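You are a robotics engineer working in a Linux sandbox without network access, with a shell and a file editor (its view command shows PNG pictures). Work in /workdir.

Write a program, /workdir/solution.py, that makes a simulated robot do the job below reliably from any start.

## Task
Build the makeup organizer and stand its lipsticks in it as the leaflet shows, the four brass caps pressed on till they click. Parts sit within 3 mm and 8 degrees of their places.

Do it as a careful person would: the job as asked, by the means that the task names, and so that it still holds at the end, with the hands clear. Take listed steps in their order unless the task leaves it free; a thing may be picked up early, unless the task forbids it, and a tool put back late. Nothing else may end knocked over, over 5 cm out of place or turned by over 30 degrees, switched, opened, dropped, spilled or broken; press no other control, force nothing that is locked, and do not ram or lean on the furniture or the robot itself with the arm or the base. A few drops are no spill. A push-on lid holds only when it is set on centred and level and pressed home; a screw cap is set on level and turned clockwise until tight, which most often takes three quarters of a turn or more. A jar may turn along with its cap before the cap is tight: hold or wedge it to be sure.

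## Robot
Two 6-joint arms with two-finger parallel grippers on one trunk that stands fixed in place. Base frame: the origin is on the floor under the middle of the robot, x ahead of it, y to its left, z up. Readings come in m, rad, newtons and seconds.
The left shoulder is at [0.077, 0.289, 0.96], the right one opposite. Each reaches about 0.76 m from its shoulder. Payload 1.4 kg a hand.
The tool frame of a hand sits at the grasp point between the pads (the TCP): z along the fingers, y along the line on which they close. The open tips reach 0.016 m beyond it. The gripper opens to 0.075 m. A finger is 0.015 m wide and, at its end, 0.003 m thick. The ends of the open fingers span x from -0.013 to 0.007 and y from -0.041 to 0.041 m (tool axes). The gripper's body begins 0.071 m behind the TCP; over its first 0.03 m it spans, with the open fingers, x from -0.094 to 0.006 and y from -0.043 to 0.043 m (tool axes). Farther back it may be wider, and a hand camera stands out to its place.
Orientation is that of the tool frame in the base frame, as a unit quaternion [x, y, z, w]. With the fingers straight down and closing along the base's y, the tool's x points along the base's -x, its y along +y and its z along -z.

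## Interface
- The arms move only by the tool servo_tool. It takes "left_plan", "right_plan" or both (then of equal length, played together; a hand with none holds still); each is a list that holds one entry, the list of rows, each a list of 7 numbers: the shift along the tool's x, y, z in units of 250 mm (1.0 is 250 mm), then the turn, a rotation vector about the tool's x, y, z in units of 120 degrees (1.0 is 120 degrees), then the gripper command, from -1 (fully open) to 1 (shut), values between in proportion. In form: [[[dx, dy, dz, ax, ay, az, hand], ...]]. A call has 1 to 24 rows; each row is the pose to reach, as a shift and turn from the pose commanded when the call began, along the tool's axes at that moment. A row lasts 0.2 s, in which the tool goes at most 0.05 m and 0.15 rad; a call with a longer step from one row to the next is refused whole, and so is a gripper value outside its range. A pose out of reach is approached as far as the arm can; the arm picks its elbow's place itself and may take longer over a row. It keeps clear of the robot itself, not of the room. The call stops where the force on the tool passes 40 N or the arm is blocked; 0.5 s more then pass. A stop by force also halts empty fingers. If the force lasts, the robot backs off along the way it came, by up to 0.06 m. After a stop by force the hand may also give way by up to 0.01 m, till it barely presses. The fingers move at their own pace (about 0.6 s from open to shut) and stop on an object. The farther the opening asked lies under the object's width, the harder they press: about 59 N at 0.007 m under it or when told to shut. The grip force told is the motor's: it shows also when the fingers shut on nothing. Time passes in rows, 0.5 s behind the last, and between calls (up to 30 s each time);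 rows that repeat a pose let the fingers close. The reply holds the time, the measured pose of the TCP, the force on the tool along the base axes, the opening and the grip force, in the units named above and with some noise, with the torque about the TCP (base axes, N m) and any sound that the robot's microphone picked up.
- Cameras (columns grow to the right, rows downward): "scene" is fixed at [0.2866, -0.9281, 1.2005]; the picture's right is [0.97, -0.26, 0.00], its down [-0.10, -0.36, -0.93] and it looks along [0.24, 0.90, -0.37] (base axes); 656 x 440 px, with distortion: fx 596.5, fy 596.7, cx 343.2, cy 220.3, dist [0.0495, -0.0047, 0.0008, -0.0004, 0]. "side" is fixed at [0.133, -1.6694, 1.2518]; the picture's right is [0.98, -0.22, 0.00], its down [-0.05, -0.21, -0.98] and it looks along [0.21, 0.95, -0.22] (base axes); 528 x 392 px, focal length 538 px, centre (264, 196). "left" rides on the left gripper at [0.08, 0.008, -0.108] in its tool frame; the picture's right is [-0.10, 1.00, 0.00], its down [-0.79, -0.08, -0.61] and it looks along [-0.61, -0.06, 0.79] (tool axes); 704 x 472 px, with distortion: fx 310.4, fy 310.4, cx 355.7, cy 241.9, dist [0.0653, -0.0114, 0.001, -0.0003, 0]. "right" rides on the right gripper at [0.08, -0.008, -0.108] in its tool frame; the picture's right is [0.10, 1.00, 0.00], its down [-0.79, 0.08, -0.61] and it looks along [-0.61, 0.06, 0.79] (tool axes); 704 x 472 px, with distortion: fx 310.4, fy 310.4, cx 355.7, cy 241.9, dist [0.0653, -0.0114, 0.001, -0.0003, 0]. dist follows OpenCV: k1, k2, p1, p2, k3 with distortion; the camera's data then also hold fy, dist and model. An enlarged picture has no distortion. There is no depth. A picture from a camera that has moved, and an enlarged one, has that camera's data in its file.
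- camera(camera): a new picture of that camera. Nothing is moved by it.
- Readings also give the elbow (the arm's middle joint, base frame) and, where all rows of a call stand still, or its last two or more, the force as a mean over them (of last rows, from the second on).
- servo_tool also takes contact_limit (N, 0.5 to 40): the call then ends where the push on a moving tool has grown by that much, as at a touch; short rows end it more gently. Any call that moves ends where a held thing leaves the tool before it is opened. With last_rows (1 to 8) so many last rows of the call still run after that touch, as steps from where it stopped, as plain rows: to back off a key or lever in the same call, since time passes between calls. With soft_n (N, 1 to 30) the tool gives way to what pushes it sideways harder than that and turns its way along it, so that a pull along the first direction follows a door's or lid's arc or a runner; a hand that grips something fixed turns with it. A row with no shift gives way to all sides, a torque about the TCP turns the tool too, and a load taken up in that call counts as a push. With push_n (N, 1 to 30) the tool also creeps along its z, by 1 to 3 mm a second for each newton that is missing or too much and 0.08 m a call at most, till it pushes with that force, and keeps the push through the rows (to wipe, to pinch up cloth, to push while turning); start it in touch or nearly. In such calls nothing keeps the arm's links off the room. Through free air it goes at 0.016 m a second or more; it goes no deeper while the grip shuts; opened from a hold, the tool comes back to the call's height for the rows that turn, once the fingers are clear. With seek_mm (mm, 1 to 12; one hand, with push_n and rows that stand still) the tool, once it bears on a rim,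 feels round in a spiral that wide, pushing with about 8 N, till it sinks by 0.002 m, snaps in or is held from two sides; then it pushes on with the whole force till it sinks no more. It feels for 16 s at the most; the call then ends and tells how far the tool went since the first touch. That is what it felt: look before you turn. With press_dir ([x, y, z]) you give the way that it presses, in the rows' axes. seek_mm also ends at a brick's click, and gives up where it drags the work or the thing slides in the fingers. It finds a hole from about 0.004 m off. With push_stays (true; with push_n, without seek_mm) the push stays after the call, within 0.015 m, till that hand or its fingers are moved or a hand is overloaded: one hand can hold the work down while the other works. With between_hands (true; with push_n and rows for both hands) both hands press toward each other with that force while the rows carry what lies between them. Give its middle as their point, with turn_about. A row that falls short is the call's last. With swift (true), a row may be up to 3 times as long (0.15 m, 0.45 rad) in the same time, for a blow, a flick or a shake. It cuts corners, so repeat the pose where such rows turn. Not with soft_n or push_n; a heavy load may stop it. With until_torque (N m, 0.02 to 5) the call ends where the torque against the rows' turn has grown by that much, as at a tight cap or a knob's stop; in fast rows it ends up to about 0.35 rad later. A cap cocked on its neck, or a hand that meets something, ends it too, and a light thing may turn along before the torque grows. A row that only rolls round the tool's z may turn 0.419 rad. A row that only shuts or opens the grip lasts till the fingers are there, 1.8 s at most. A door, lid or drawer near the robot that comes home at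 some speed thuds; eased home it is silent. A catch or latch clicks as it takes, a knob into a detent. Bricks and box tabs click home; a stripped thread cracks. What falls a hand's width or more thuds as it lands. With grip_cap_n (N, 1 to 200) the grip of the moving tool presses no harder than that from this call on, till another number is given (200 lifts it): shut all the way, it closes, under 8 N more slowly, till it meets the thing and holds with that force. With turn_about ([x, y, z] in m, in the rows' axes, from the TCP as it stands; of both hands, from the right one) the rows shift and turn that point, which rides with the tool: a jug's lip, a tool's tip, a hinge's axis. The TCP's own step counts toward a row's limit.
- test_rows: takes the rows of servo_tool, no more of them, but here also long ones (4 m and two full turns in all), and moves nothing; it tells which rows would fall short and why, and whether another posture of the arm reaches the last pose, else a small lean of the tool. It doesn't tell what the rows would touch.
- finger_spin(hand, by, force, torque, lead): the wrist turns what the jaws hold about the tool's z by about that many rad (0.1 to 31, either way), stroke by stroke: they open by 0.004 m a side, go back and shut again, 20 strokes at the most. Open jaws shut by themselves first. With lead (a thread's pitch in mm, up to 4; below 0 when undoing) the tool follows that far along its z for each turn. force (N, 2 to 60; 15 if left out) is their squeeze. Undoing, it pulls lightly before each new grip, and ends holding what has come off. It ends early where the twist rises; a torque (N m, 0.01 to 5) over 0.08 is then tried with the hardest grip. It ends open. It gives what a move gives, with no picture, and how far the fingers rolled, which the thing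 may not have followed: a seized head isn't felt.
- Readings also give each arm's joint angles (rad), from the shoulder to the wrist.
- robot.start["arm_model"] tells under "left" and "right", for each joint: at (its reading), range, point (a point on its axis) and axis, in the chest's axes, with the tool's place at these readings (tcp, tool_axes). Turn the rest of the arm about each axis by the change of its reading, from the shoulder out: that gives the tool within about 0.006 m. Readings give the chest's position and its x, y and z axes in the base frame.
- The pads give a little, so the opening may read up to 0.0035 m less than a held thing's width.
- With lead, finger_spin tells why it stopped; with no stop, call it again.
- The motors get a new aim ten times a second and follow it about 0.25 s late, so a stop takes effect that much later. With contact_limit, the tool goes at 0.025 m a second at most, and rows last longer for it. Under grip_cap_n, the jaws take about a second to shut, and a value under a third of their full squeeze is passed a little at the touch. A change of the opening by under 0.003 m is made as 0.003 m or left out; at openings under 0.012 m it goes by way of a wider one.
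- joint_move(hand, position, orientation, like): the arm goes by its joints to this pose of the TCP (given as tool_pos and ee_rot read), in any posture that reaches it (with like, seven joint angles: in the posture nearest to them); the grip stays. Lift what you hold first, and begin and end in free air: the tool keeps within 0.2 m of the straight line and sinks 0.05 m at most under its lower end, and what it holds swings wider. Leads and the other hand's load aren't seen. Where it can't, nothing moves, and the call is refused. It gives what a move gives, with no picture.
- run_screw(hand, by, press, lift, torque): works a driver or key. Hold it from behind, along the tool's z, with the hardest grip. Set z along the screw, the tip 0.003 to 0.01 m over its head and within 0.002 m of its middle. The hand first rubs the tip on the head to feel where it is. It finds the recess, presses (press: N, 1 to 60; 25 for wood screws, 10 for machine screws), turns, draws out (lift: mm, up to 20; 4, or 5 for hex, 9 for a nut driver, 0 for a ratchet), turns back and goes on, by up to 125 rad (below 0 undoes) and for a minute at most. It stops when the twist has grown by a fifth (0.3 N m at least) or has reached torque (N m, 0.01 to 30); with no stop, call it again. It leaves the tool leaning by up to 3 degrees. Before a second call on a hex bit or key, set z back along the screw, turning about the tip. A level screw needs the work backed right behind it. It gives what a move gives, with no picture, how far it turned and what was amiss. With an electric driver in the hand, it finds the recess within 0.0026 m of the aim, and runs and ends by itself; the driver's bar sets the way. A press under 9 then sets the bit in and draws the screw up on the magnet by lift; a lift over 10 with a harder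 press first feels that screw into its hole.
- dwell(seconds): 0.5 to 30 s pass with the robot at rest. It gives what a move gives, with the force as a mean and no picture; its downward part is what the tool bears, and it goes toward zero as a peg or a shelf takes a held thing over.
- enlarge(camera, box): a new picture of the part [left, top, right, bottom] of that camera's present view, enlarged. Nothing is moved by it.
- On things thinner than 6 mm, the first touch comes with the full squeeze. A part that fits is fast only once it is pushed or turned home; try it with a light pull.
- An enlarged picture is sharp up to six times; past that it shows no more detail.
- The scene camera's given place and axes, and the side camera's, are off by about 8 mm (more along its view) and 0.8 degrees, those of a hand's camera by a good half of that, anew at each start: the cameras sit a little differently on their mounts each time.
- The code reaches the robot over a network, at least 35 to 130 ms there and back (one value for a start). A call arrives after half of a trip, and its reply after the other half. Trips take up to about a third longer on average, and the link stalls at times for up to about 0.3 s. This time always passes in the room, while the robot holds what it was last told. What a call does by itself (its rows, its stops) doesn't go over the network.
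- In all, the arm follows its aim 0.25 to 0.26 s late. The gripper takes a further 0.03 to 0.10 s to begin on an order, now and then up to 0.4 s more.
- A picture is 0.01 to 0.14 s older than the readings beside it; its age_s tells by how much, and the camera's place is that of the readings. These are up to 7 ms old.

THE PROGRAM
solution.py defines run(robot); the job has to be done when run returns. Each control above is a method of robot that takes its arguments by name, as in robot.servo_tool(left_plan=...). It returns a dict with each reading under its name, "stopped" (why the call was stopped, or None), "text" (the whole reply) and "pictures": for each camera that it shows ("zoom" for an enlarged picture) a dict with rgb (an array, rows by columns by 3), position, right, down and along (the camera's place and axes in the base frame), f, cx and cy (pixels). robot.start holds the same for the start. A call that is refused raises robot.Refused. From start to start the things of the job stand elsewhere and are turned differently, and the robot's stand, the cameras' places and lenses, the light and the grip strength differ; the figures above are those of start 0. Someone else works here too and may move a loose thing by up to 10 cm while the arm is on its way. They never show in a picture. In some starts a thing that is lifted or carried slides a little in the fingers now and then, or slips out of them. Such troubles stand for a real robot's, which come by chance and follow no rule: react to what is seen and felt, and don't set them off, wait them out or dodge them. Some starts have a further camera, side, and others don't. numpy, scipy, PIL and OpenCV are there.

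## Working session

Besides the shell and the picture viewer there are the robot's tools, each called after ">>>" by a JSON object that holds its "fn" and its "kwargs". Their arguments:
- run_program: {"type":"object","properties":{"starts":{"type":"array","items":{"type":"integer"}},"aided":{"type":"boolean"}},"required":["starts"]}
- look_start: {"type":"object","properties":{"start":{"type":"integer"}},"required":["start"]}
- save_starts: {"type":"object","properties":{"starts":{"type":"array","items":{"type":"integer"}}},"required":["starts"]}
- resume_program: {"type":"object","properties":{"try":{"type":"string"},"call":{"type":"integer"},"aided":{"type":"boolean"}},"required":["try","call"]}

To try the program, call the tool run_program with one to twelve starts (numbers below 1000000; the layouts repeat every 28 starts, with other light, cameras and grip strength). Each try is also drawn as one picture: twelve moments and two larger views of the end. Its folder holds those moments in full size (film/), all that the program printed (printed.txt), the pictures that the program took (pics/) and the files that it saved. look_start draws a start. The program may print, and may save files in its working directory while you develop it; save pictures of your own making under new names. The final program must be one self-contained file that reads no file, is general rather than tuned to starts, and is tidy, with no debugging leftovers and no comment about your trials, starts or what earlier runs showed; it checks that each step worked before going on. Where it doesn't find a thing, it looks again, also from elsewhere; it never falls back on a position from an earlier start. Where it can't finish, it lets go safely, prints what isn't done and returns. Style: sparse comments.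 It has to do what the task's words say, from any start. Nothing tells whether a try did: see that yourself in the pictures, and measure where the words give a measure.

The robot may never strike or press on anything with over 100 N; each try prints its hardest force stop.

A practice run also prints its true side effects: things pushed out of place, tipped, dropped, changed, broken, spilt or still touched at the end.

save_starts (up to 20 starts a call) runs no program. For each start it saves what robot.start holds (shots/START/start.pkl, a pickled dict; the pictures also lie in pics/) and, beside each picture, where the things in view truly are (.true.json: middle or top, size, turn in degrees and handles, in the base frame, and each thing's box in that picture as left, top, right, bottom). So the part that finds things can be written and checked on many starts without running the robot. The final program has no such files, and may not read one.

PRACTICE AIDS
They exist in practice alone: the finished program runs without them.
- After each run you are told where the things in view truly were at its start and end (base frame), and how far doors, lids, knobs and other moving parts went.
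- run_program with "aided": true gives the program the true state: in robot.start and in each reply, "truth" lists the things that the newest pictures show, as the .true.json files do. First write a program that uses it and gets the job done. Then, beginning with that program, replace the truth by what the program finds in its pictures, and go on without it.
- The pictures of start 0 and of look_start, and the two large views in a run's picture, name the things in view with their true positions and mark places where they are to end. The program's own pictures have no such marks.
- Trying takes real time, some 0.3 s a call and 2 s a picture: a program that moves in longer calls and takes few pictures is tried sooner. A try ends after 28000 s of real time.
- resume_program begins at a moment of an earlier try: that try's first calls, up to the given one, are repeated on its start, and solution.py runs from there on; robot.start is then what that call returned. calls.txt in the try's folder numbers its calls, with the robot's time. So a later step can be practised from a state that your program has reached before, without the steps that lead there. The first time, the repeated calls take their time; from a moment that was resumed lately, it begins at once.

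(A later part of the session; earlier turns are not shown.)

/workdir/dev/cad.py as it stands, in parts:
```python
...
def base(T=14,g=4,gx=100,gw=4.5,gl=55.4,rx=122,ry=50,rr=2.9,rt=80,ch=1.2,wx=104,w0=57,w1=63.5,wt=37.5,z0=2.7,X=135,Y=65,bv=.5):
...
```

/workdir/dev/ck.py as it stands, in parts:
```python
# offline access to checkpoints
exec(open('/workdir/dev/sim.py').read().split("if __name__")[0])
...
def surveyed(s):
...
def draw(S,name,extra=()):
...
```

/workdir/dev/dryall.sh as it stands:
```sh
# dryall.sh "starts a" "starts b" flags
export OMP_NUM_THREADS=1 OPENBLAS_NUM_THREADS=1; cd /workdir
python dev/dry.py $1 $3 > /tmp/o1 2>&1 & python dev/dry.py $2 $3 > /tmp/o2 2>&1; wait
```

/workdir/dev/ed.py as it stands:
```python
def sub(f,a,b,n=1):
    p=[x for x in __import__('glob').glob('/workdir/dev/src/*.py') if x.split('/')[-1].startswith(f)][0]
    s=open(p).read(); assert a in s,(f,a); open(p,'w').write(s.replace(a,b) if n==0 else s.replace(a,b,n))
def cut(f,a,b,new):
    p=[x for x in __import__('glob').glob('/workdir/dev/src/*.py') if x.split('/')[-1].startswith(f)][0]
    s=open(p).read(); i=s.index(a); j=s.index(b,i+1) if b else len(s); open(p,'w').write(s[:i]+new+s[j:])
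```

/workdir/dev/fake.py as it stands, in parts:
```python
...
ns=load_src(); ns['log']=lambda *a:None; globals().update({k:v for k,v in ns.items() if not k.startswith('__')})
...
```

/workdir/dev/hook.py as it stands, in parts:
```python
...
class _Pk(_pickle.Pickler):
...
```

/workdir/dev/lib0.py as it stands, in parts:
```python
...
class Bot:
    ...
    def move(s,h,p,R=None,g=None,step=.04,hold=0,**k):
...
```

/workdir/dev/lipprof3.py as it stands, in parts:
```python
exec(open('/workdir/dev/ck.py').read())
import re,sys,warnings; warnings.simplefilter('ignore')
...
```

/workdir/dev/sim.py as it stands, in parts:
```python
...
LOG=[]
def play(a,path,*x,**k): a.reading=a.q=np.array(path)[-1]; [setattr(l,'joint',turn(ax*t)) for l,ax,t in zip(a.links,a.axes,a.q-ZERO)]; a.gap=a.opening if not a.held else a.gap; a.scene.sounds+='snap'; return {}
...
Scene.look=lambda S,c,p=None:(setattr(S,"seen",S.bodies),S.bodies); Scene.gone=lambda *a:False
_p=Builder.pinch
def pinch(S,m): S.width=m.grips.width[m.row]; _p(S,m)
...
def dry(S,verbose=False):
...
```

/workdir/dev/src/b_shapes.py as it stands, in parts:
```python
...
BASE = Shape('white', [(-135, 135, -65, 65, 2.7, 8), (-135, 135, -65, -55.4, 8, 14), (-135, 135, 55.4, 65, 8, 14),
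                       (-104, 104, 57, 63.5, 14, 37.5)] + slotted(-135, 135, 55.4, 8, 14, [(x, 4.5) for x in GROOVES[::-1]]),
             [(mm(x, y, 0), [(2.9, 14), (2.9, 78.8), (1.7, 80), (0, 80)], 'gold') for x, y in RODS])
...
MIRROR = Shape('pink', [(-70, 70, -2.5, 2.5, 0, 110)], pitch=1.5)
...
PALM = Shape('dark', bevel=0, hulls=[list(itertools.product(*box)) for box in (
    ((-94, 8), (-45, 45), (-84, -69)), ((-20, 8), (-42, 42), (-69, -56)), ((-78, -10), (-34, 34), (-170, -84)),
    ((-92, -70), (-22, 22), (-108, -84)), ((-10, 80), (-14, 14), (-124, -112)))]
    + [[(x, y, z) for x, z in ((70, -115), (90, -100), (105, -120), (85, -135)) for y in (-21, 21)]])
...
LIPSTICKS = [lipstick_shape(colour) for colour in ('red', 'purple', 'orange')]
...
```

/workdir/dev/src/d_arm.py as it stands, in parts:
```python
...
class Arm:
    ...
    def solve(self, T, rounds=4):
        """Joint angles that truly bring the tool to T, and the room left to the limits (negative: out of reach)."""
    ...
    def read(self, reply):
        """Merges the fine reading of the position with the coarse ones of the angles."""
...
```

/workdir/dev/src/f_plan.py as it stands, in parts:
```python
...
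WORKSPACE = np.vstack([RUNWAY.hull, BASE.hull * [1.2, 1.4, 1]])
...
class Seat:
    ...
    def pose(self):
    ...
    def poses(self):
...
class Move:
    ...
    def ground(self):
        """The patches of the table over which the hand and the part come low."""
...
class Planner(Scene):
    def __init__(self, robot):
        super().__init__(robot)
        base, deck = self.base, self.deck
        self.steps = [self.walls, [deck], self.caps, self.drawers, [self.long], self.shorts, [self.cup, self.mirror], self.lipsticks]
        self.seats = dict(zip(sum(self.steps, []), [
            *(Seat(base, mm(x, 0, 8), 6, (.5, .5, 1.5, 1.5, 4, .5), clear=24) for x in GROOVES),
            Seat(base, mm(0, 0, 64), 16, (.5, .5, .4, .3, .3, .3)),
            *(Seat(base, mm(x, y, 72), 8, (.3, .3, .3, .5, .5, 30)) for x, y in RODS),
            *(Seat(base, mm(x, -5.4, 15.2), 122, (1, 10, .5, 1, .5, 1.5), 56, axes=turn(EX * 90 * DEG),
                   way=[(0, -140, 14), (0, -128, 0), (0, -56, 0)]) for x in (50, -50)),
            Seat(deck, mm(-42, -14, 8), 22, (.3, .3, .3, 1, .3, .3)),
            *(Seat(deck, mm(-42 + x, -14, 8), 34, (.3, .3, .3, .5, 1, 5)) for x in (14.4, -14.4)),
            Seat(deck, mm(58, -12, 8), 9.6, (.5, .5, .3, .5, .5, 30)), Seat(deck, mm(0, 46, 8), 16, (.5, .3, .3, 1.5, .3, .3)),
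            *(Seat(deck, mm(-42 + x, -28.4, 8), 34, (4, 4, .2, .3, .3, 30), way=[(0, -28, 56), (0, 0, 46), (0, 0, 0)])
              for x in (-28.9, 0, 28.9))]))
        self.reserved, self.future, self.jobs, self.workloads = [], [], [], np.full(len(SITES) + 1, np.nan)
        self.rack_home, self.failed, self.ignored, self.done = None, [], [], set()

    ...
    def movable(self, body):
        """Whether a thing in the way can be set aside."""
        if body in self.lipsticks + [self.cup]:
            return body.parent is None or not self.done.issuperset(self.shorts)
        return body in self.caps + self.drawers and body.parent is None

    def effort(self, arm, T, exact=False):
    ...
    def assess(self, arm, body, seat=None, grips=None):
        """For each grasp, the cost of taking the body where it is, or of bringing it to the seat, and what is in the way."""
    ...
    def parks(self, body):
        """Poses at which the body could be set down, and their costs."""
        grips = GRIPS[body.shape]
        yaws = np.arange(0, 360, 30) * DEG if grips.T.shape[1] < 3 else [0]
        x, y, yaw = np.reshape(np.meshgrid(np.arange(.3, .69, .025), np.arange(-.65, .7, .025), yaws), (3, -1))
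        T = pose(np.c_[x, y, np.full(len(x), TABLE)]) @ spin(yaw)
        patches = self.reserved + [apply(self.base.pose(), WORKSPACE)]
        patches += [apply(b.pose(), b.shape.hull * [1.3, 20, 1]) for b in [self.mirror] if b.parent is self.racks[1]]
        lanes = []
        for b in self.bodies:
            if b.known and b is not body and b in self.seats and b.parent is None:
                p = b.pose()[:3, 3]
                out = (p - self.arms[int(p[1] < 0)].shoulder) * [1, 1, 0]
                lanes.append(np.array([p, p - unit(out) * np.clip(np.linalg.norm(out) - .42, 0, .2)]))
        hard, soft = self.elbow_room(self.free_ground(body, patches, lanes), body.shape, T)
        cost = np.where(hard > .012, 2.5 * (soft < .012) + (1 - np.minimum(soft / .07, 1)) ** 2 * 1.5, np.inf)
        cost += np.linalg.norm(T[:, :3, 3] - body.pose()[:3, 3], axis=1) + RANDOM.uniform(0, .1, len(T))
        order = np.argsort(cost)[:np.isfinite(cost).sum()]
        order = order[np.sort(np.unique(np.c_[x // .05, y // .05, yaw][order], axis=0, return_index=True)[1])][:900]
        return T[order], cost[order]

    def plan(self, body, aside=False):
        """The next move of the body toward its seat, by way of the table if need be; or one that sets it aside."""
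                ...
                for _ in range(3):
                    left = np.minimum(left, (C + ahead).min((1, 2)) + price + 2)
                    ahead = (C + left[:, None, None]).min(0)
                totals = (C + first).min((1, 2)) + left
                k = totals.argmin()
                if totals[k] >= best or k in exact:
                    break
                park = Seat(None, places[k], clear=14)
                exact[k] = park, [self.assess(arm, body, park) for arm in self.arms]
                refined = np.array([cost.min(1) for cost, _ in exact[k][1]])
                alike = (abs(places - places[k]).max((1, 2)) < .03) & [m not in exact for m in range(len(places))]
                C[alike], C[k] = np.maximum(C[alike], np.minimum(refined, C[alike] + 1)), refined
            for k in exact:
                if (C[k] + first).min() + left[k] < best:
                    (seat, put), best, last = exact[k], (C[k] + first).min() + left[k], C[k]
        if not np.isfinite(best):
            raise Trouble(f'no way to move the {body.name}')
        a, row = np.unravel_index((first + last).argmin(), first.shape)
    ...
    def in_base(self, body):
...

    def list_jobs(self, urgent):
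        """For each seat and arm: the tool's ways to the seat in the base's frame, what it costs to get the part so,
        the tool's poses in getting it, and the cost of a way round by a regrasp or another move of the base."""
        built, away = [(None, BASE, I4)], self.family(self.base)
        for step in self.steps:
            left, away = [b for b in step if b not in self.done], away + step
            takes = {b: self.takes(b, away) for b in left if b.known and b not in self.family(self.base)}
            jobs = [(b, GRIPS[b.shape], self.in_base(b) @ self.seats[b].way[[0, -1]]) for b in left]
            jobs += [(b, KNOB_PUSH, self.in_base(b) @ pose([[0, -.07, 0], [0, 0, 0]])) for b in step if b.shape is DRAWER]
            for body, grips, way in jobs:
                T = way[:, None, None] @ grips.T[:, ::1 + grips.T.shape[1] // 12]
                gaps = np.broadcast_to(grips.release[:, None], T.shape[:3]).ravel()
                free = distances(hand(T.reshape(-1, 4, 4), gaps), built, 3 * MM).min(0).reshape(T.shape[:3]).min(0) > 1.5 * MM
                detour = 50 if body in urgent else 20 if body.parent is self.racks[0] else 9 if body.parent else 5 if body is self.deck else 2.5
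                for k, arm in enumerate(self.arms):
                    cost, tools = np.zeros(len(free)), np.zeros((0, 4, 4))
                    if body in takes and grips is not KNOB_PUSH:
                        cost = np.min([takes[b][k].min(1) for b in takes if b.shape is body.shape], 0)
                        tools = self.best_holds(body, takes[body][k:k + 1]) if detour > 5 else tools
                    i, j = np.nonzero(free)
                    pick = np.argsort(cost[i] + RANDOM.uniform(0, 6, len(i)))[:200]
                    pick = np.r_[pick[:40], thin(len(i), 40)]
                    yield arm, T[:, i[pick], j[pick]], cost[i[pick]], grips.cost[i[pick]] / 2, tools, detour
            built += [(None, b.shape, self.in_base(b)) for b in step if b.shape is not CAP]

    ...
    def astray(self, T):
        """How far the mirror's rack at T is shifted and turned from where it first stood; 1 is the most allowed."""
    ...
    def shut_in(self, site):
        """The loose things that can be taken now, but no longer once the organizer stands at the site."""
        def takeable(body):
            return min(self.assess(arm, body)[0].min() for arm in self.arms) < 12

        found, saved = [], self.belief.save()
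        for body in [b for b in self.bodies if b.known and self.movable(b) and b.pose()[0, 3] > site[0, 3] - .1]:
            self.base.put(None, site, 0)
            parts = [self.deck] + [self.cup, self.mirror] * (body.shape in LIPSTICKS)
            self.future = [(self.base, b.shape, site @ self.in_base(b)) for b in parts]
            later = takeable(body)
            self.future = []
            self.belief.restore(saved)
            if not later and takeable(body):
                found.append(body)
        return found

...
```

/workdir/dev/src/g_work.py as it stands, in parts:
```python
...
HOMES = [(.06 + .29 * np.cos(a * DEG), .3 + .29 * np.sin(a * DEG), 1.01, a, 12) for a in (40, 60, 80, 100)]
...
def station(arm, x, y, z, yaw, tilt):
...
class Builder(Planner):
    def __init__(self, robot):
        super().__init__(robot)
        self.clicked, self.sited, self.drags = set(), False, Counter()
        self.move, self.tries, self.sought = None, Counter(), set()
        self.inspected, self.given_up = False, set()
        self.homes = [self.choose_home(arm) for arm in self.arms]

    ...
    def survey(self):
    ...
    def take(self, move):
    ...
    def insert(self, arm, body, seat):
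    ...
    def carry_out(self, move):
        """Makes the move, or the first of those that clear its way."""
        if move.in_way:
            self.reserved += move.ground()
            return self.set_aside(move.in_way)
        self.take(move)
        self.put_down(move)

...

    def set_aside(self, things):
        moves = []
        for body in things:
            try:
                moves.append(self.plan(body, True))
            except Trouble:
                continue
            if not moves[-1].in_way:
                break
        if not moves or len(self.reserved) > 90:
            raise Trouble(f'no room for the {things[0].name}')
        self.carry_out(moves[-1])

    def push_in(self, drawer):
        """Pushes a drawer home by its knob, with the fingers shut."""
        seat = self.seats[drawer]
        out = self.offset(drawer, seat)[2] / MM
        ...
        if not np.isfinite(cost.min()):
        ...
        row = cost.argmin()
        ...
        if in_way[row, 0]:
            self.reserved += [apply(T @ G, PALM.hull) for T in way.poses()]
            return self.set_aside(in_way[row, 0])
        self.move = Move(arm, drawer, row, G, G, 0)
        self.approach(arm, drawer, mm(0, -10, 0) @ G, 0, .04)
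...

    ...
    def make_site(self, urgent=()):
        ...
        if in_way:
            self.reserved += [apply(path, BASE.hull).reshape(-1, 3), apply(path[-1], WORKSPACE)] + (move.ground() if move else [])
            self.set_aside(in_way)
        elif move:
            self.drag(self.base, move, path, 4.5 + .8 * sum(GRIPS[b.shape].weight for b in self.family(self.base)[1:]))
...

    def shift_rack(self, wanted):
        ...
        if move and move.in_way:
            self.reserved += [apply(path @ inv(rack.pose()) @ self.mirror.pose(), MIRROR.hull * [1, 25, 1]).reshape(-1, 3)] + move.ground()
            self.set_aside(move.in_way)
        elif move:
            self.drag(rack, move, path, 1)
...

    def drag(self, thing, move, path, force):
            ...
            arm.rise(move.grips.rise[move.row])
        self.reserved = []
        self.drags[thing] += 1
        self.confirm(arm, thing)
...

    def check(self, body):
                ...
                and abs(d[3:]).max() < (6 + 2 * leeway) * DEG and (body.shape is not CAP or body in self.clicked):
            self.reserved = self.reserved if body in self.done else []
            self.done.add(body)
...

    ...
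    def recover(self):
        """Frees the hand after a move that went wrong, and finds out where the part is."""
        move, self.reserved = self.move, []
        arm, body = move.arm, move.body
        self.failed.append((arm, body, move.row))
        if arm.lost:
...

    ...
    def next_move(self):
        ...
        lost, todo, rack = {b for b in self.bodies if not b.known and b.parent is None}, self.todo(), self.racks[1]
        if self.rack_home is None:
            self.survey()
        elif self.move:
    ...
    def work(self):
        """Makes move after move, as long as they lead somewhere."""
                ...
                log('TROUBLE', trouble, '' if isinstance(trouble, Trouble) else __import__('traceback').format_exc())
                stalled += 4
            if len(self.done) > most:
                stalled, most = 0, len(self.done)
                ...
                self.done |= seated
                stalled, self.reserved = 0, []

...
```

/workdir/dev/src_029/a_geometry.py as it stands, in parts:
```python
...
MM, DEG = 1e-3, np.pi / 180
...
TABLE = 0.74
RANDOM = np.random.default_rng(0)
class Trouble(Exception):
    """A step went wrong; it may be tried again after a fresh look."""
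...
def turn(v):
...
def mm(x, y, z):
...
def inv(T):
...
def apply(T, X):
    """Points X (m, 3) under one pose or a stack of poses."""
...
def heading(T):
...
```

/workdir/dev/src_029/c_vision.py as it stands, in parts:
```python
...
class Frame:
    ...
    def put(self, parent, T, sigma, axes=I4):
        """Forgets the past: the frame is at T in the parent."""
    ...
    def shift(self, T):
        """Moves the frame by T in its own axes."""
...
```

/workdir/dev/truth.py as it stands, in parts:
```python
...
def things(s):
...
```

View /tmp/m.png

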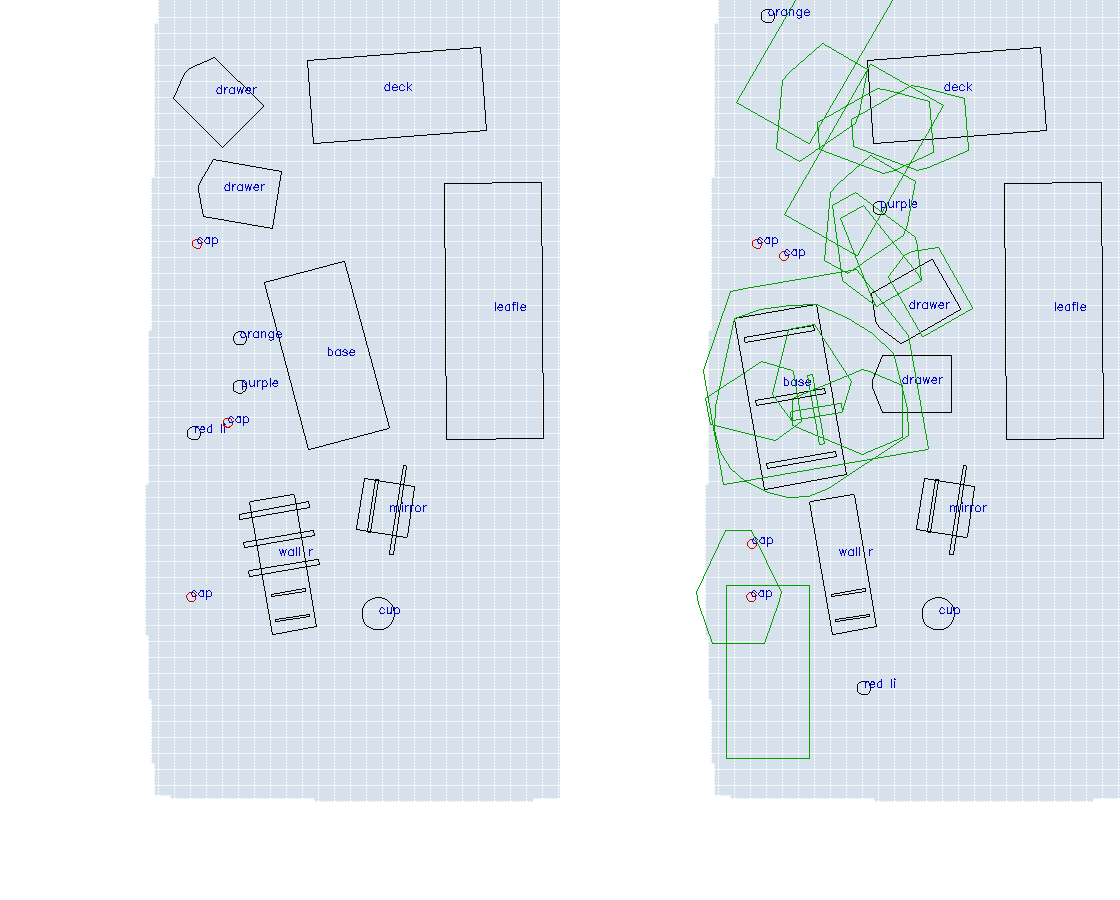

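```bash
cd /workdir; nproc; grep -n "reserved" dev/src/*.py | cut -c1-210; cat > /tmp/p7.py <<'EOF'
import sys; sys.path.insert(0,'dev')
from ed import *
sub('f_', "self.reserved, self.future, self.jobs, self.workloads = [], [], [], ", "self.reserved, self.waiting, self.future, self.jobs, self.workloads = {}, [], [], [], ")
sub('f_', """        if body in self.lipsticks + [self.cup]:
            return body.parent is None or not self.done.issuperset(self.shorts)
        return body in self.caps + self.drawers and body.parent is None
""", """        free = body in self.lipsticks + [self.cup] and not self.done.issuperset(self.shorts)
        small = body in self.caps + self.drawers + self.lipsticks + [self.cup]
        return small and (free or body.parent is None) and body not in self.waiting
""")
sub('f_', "patches = self.reserved + [apply(self.base.pose(), WORKSPACE)]", "patches = sum((own for b, own in self.reserved.items() if b is not body), [apply(self.base.pose(), WORKSPACE)])")
sub('f_', """                exact[k] = park, [self.assess(arm, body, park) for arm in self.arms]
""", """                self.future = self.built_before(body) * self.sited
                exact[k] = park, [self.assess(arm, body, park) for arm in self.arms]
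                self.future = []
""")
sub('f_', """            parts = [self.deck] + [self.cup, self.mirror] * (body.shape in LIPSTICKS)
            self.future = [(self.base, b.shape, site @ self.in_base(b)) for b in parts]
""", """            self.future = self.built_before(body)
""")
sub('f_', "    def list_jobs(self, urgent):", '''    def built_before(self, body):
        """The bulky parts that will stand in their seats when it is the body's turn."""
        parts = [self.deck] * (body is not self.deck) + [self.cup, self.mirror] * (body.shape in LIPSTICKS)
        return [(self.base, b.shape, self.base.pose() @ self.in_base(b)) for b in parts]

    def list_jobs(self, urgent):''')
sub('f_', "self.rack_home, self.failed, self.ignored, self.done = None, [], [], set()", "self.rack_home, self.sited, self.failed, self.ignored, self.done = None, False, [], [], set()")
sub('g_', "self.clicked, self.sited, self.drags = set(), False, Counter()", "self.clicked, self.drags = set(), Counter()")
sub('g_', """            self.reserved += move.ground()
            return self.set_aside(move.in_way)
        self.take(move)
""", """            return self.set_aside(move.in_way, move.body, move.ground())
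        self.take(move)
        self.reserved.pop(move.body, None)
""")
cut('g_', "    def set_aside(self, things):", "    def push_in(", '''    def set_aside(self, things, owner, ground):
        """Moves one of the things off the patches of ground that the owner needs."""
        self.reserved[owner], moves = ground, []
        self.waiting.append(owner)
        for body in things:
            try:
                moves.append(self.plan(body, True))
            except Trouble:
                continue
            if not moves[-1].in_way:
                break
        if not moves:
            raise Trouble(f'no room for the {things[0].name}')
        self.carry_out(moves[-1])

''')
sub('g_', """            self.reserved += [apply(T @ G, PALM.hull) for T in way.poses()]
            return self.set_aside(in_way[row, 0])
""", """            return self.set_aside(in_way[row, 0], drawer, [apply(T @ G, PALM.hull) for T in way.poses()])
""")
sub('g_', """            self.reserved += [apply(path, BASE.hull).reshape(-1, 3), apply(path[-1], WORKSPACE)] + (move.ground() if move else [])
            self.set_aside(in_way)
""", """            ground = [apply(path, BASE.hull).reshape(-1, 3), apply(path[-1], WORKSPACE)]
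            self.set_aside(in_way, self.base, ground + (move.ground() if move else []))
""")
sub('g_', """            self.reserved += [apply(path @ inv(rack.pose()) @ self.mirror.pose(), MIRROR.hull * [1, 25, 1]).reshape(-1, 3)] + move.ground()
            self.set_aside(move.in_way)
""", """            swept = apply(path @ inv(rack.pose()) @ self.mirror.pose(), MIRROR.hull * [1, 25, 1])
            self.set_aside(move.in_way, rack, [swept.reshape(-1, 3)] + move.ground())
""")
sub('g_', "        self.reserved = []\n        self.drags", "        self.reserved = {}\n        self.drags")
sub('g_', "self.reserved = self.reserved if body in self.done else []", "self.reserved = self.reserved if body in self.done else {}")
sub('g_', "move, self.reserved = self.move, []\n        arm, body = move.arm, move.body\n", "move, arm, body = self.move, self.move.arm, self.move.body\n")
sub('g_', "stalled, self.reserved = 0, []", "stalled = 0")
sub('g_', "                stalled += 4\n", "                stalled, self.reserved = stalled + 4, {}\n")
sub('g_', """        if self.rack_home is None:
            self.survey()""", """        self.waiting, self.future, self.ignored = [], [], []
        if self.rack_home is None:
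            self.survey()""")
EOF
python /tmp/p7.py; grep -n "reserved" dev/src/*.py | wc -l
cat > dev/dry.py <<'EOF'
# dry run of work() on the survey checkpoints: dry.py s... [-v] [-sSEED]
exec(open('/workdir/dev/ck.py').read())
import io,contextlib
ns['checkpoint']=lambda S:None
seed=int(([a[2:] for a in sys.argv if a[:2]=='-s']+[0])[0])
for s in [int(a) for a in sys.argv[1:] if a[0]!='-']:
    S=surveyed(s); S.drags=Counter(); S.jobs=[]; S.workloads[:]=np.nan; S.reserved={}; del LOG[:]; t=time.time()
    RANDOM.bit_generator.state=np.random.default_rng(seed*100+s).bit_generator.state
    for a,b in itertools.combinations(S.caps,2):
        if np.linalg.norm(a.pose()[:3,3]-b.pose()[:3,3])<.011: b.known=False
    if s==12: S.lipsticks[1].put(None,pose([.773,.031,TABLE]),1)
    if seed:
        for a in S.arms:
            for l,ax in zip(a.links[:6],a.axes): l.shift(turn(ax*RANDOM.normal()*.7*DEG))
        for b in S.bodies:
            if b.parent is None: b.shift(mm(*RANDOM.normal(size=2)*1.5,0))
    S.rack_home=S.racks[1].pose()
    for a in S.arms: a.lost=False; play(a,[a.solve(station(a,*HOMES[0]))[0]])
    unknown=[b for b in S.seats if not b.known]; S.given_up|=set(unknown); S.done|=set(unknown); S.sought=set(unknown)
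    if '-d' in sys.argv: draw(S,f'/tmp/d{s}a.png')
    with contextlib.redirect_stdout(io.StringIO()): S.work()
    if '-d' in sys.argv: draw(S,f'/tmp/d{s}b.png',sum(S.reserved.values(),[]))
    L=[l for l in LOG if l.startswith(("plan","site","push ","rack","TROUBLE","nudged"))]
    open(f'/tmp/dry{s}.txt','w').write('\n'.join(L))
    if '-v' in sys.argv: print('\n'.join(l[:150] for l in L))
    B=S.base.pose(); left=[b.name for b in S.seats if b not in S.done]
    worst=max([(float(l.split('cost ')[1].split()[0])+float(l.split('cost ')[1].split()[1]),l[5:14]) for l in L if l.startswith('plan') and l.endswith('seat []')] or [(0,'')])
    print(s,'FAIL '+left[0] if left else 'ok','parks %d drags %d base %.2f %.2f %d rack %.2f/%d worst %.1f %s %.0fs'%(sum('park' in l and l.endswith('[]') for l in L),sum(l.startswith('dragged') for l in LOG),*B[:2,3],heading(B)/DEG,S.astray(S.racks[1].pose()),S.tries[S.racks[1]],*worst,time.time()-t),dict(Counter(l[8:120] for l in L if l.startswith('TROUBLE'))) or '','unknown %d'%len(unknown) if unknown else '',flush=True)
    S.robot=None; _Pk(open(f'/tmp/fail{s}.pkl','wb')).dump(S)
EOF
cat >> dev/sim.py <<'EOF'
EOF
sed -i 's/^_p=Builder.pinch/Builder.search=lambda *a:None\n_p=Builder.pinch/' dev/sim.py
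timeout 570 sh dev/dryall.sh "5 2 12 7" "8 22 25 9" "-s1"; cat /tmp/o1 /tmp/o2 | cut -c1-220
```

```text
2
dev/src/f_plan.py:153:        self.reserved, self.future, self.jobs, self.workloads = [], [], [], np.full(len(SITES) + 1, np.nan)
dev/src/f_plan.py:267:        patches = self.reserved + [apply(self.base.pose(), WORKSPACE)]
dev/src/g_work.py:270:            self.reserved += move.ground()
dev/src/g_work.py:303:        if not moves or len(self.reserved) > 90:
dev/src/g_work.py:320:            self.reserved += [apply(T @ G, PALM.hull) for T in way.poses()]
dev/src/g_work.py:368:            self.reserved += [apply(path, BASE.hull).reshape(-1, 3), apply(path[-1], WORKSPACE)] + (move.ground() if move else [])
dev/src/g_work.py:384:            self.reserved += [apply(path @ inv(rack.pose()) @ self.mirror.pose(), MIRROR.hull * [1, 25, 1]).reshape(-1, 3)] + move.ground()
dev/src/g_work.py:411:        self.reserved = []
dev/src/g_work.py:424:            self.reserved = self.reserved if body in self.done else []
dev/src/g_work.py:515:        move, self.reserved = self.move, []
dev/src/g_work.py:583:                stalled, self.reserved = 0, []
7
5 ok parks 8 drags 1 base 0.46 0.08 -79 rack 0.66/1 worst 6.1 long divi 75s  unknown 1
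2 ok parks 7 drags 2 base 0.52 0.08 170 rack 0.53/0 worst 5.9 wall righ 60s  
12 FAIL purple lipstick parks 11 drags 2 base 0.52 0.06 170 rack 0.80/0 worst 5.7 long divi 115s {'no room for the drawer ': 2, 'no free route for the right arm ': 3, 'no free route for the left arm ': 3} 
7 ok parks 3 drags 3 base 0.48 0.10 179 rack 0.53/3 worst 5.1 cap left  75s  
8 ok parks 3 drags 2 base 0.44 -0.08 -179 rack 0.44/2 worst 2.4 red lipst 57s  
22 ok parks 4 drags 1 base 0.46 0.04 -80 rack 0.77/2 worst 8.7 deck left 77s  
25 ok parks 6 drags 1 base 0.42 0.04 -99 rack 0.27/2 worst 4.7 long divi 83s  
9 ok parks 4 drags 2 base 0.48 -0.02 170 rack 0.72/2 worst 4.2 deck left 89s  
```

```bash
cd /workdir; wc dev/src/*; cat dev/build.sh; cat /tmp/e.py; tail -30 /tmp/dry12.txt
```

```text
   109    412   2794 dev/src/a_geometry.py
   235   2119  13815 dev/src/b_shapes.py
   296   1966  15420 dev/src/c_vision.py
   256   1772  14123 dev/src/d_arm.py
   308   2045  17763 dev/src/e_scene.py
   618   5525  41583 dev/src/f_plan.py
   114    795   5918 dev/src/fz_fit.py
   599   3321  29929 dev/src/g_work.py
  2535  17955 141345 total
cd /workdir; cat dev/src/*.py dev/hook.py ${1:-/tmp/e.py} > solution.py; python -c "
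import time; t=time.time(); exec(open('/workdir/solution.py').read()); print('built',time.time()-t)"
def run(robot):
    cv2.setNumThreads(1); robot=Recorder(robot); S=Builder(robot); a=S.arms[0]; a.take_command()
    for bearing in (-.5,):
        a.glide([np.array([bearing,.8,1.1,.2,1.57,0])])
        for q3 in (.66,.58,.5,.44,.38,.32,.26,.38,.5,.66):
            q=np.array([bearing,1.6-q3/2-.05,q3,0,1.57,0]); q[3]=np.pi-65*DEG-q[1]-q[2]
            try: r=a.glide([q],.3); r=a.play([q]); t=r['text'][:0]
            except Trouble as e: t=str(e); a.take_command()
            span=np.sqrt(UPPER_ARM**2+FOREARM**2+2*UPPER_ARM*FOREARM*np.cos(a.q[2]-FOREARM_BEND))
            print(q3,'span %.4f'%span,'q-target',(a.q-q)*1000,'cmd-q',(a.command-a.q)*1000,(a.tool.pose()[:3,3]-a.chain(q)[6][:3,3])*1000,a.tool.pose()[:3,3],t)
plan cap left row 8 tilt 42 skew 0 0 cost 0.7 0.9 1.6 seat []
plan drawer left row 77 tilt 20 skew 0 0 cost 0.3 0.4 0.8 seat []
push left tilt 42 cost 0.7 []
plan drawer left row 128 tilt 61 skew 0 0 cost 1.7 1.0 5.8 park [0.53 0.55] -90 []
plan drawer left row 39 tilt 20 skew 0 0 cost 0.4 0.4 0.8 seat []
push left tilt 35 cost 1.0 []
plan long divider right row 30 tilt 57 skew -8 9 cost 4.0 1.7 5.7 seat []
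plan short divider left row 13 tilt 61 skew 0 0 cost 1.3 1.1 2.5 seat []
rack for short divider now inf best 40.0 tried 9 of 465/499
site: stay 61.5 best 23.6 ideal 22.6 left deck [0.52 0.04] 170 ['orange lipstick']
plan orange lipstick left row 5 tilt 20 skew 0 0 cost 0.5 0.2 3.7 park [0.45 0.5 ] 0 []
rack for short divider now inf best 40.0 tried 9 of 465/499
site: stay 61.8 best 22.1 ideal 21.6 left deck [0.52 0.06] 170 []
plan short divider right row 11 tilt 54 skew 0 0 cost 1.2 1.6 2.7 seat []
plan cup right row 12 tilt 57 skew 0 0 cost 1.0 0.7 1.8 seat []
plan mirror right row 26 tilt 54 skew -16 -0 cost 1.1 0.9 2.0 seat []
plan orange lipstick left row 7 tilt 35 skew 0 0 cost 0.3 0.4 0.7 seat []
plan red lipstick left row 8 tilt 42 skew 0 0 cost 0.4 0.6 1.1 seat []
site: stay 168.0 best 30.6 ideal 29.2 right deck [0.54 0.18] 180 []
TROUBLE no free route for the right arm 
site: stay 168.0 best 30.6 ideal 29.2 right deck [0.54 0.18] 180 []
TROUBLE no free route for the right arm 
site: stay 168.0 best 30.7 ideal 29.2 right deck [0.54 0.18] 180 []
TROUBLE no free route for the right arm 
site: stay 168.0 best 30.7 ideal 29.2 left deck [0.54 0.18] 180 []
TROUBLE no free route for the left arm 
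site: stay 168.0 best 30.7 ideal 29.2 left deck [0.56 0.16] -170 []
TROUBLE no free route for the left arm 
site: stay 168.0 best 30.8 ideal 29.2 left deck [0.56 0.16] -170 []
TROUBLE no free route for the left arm 
```

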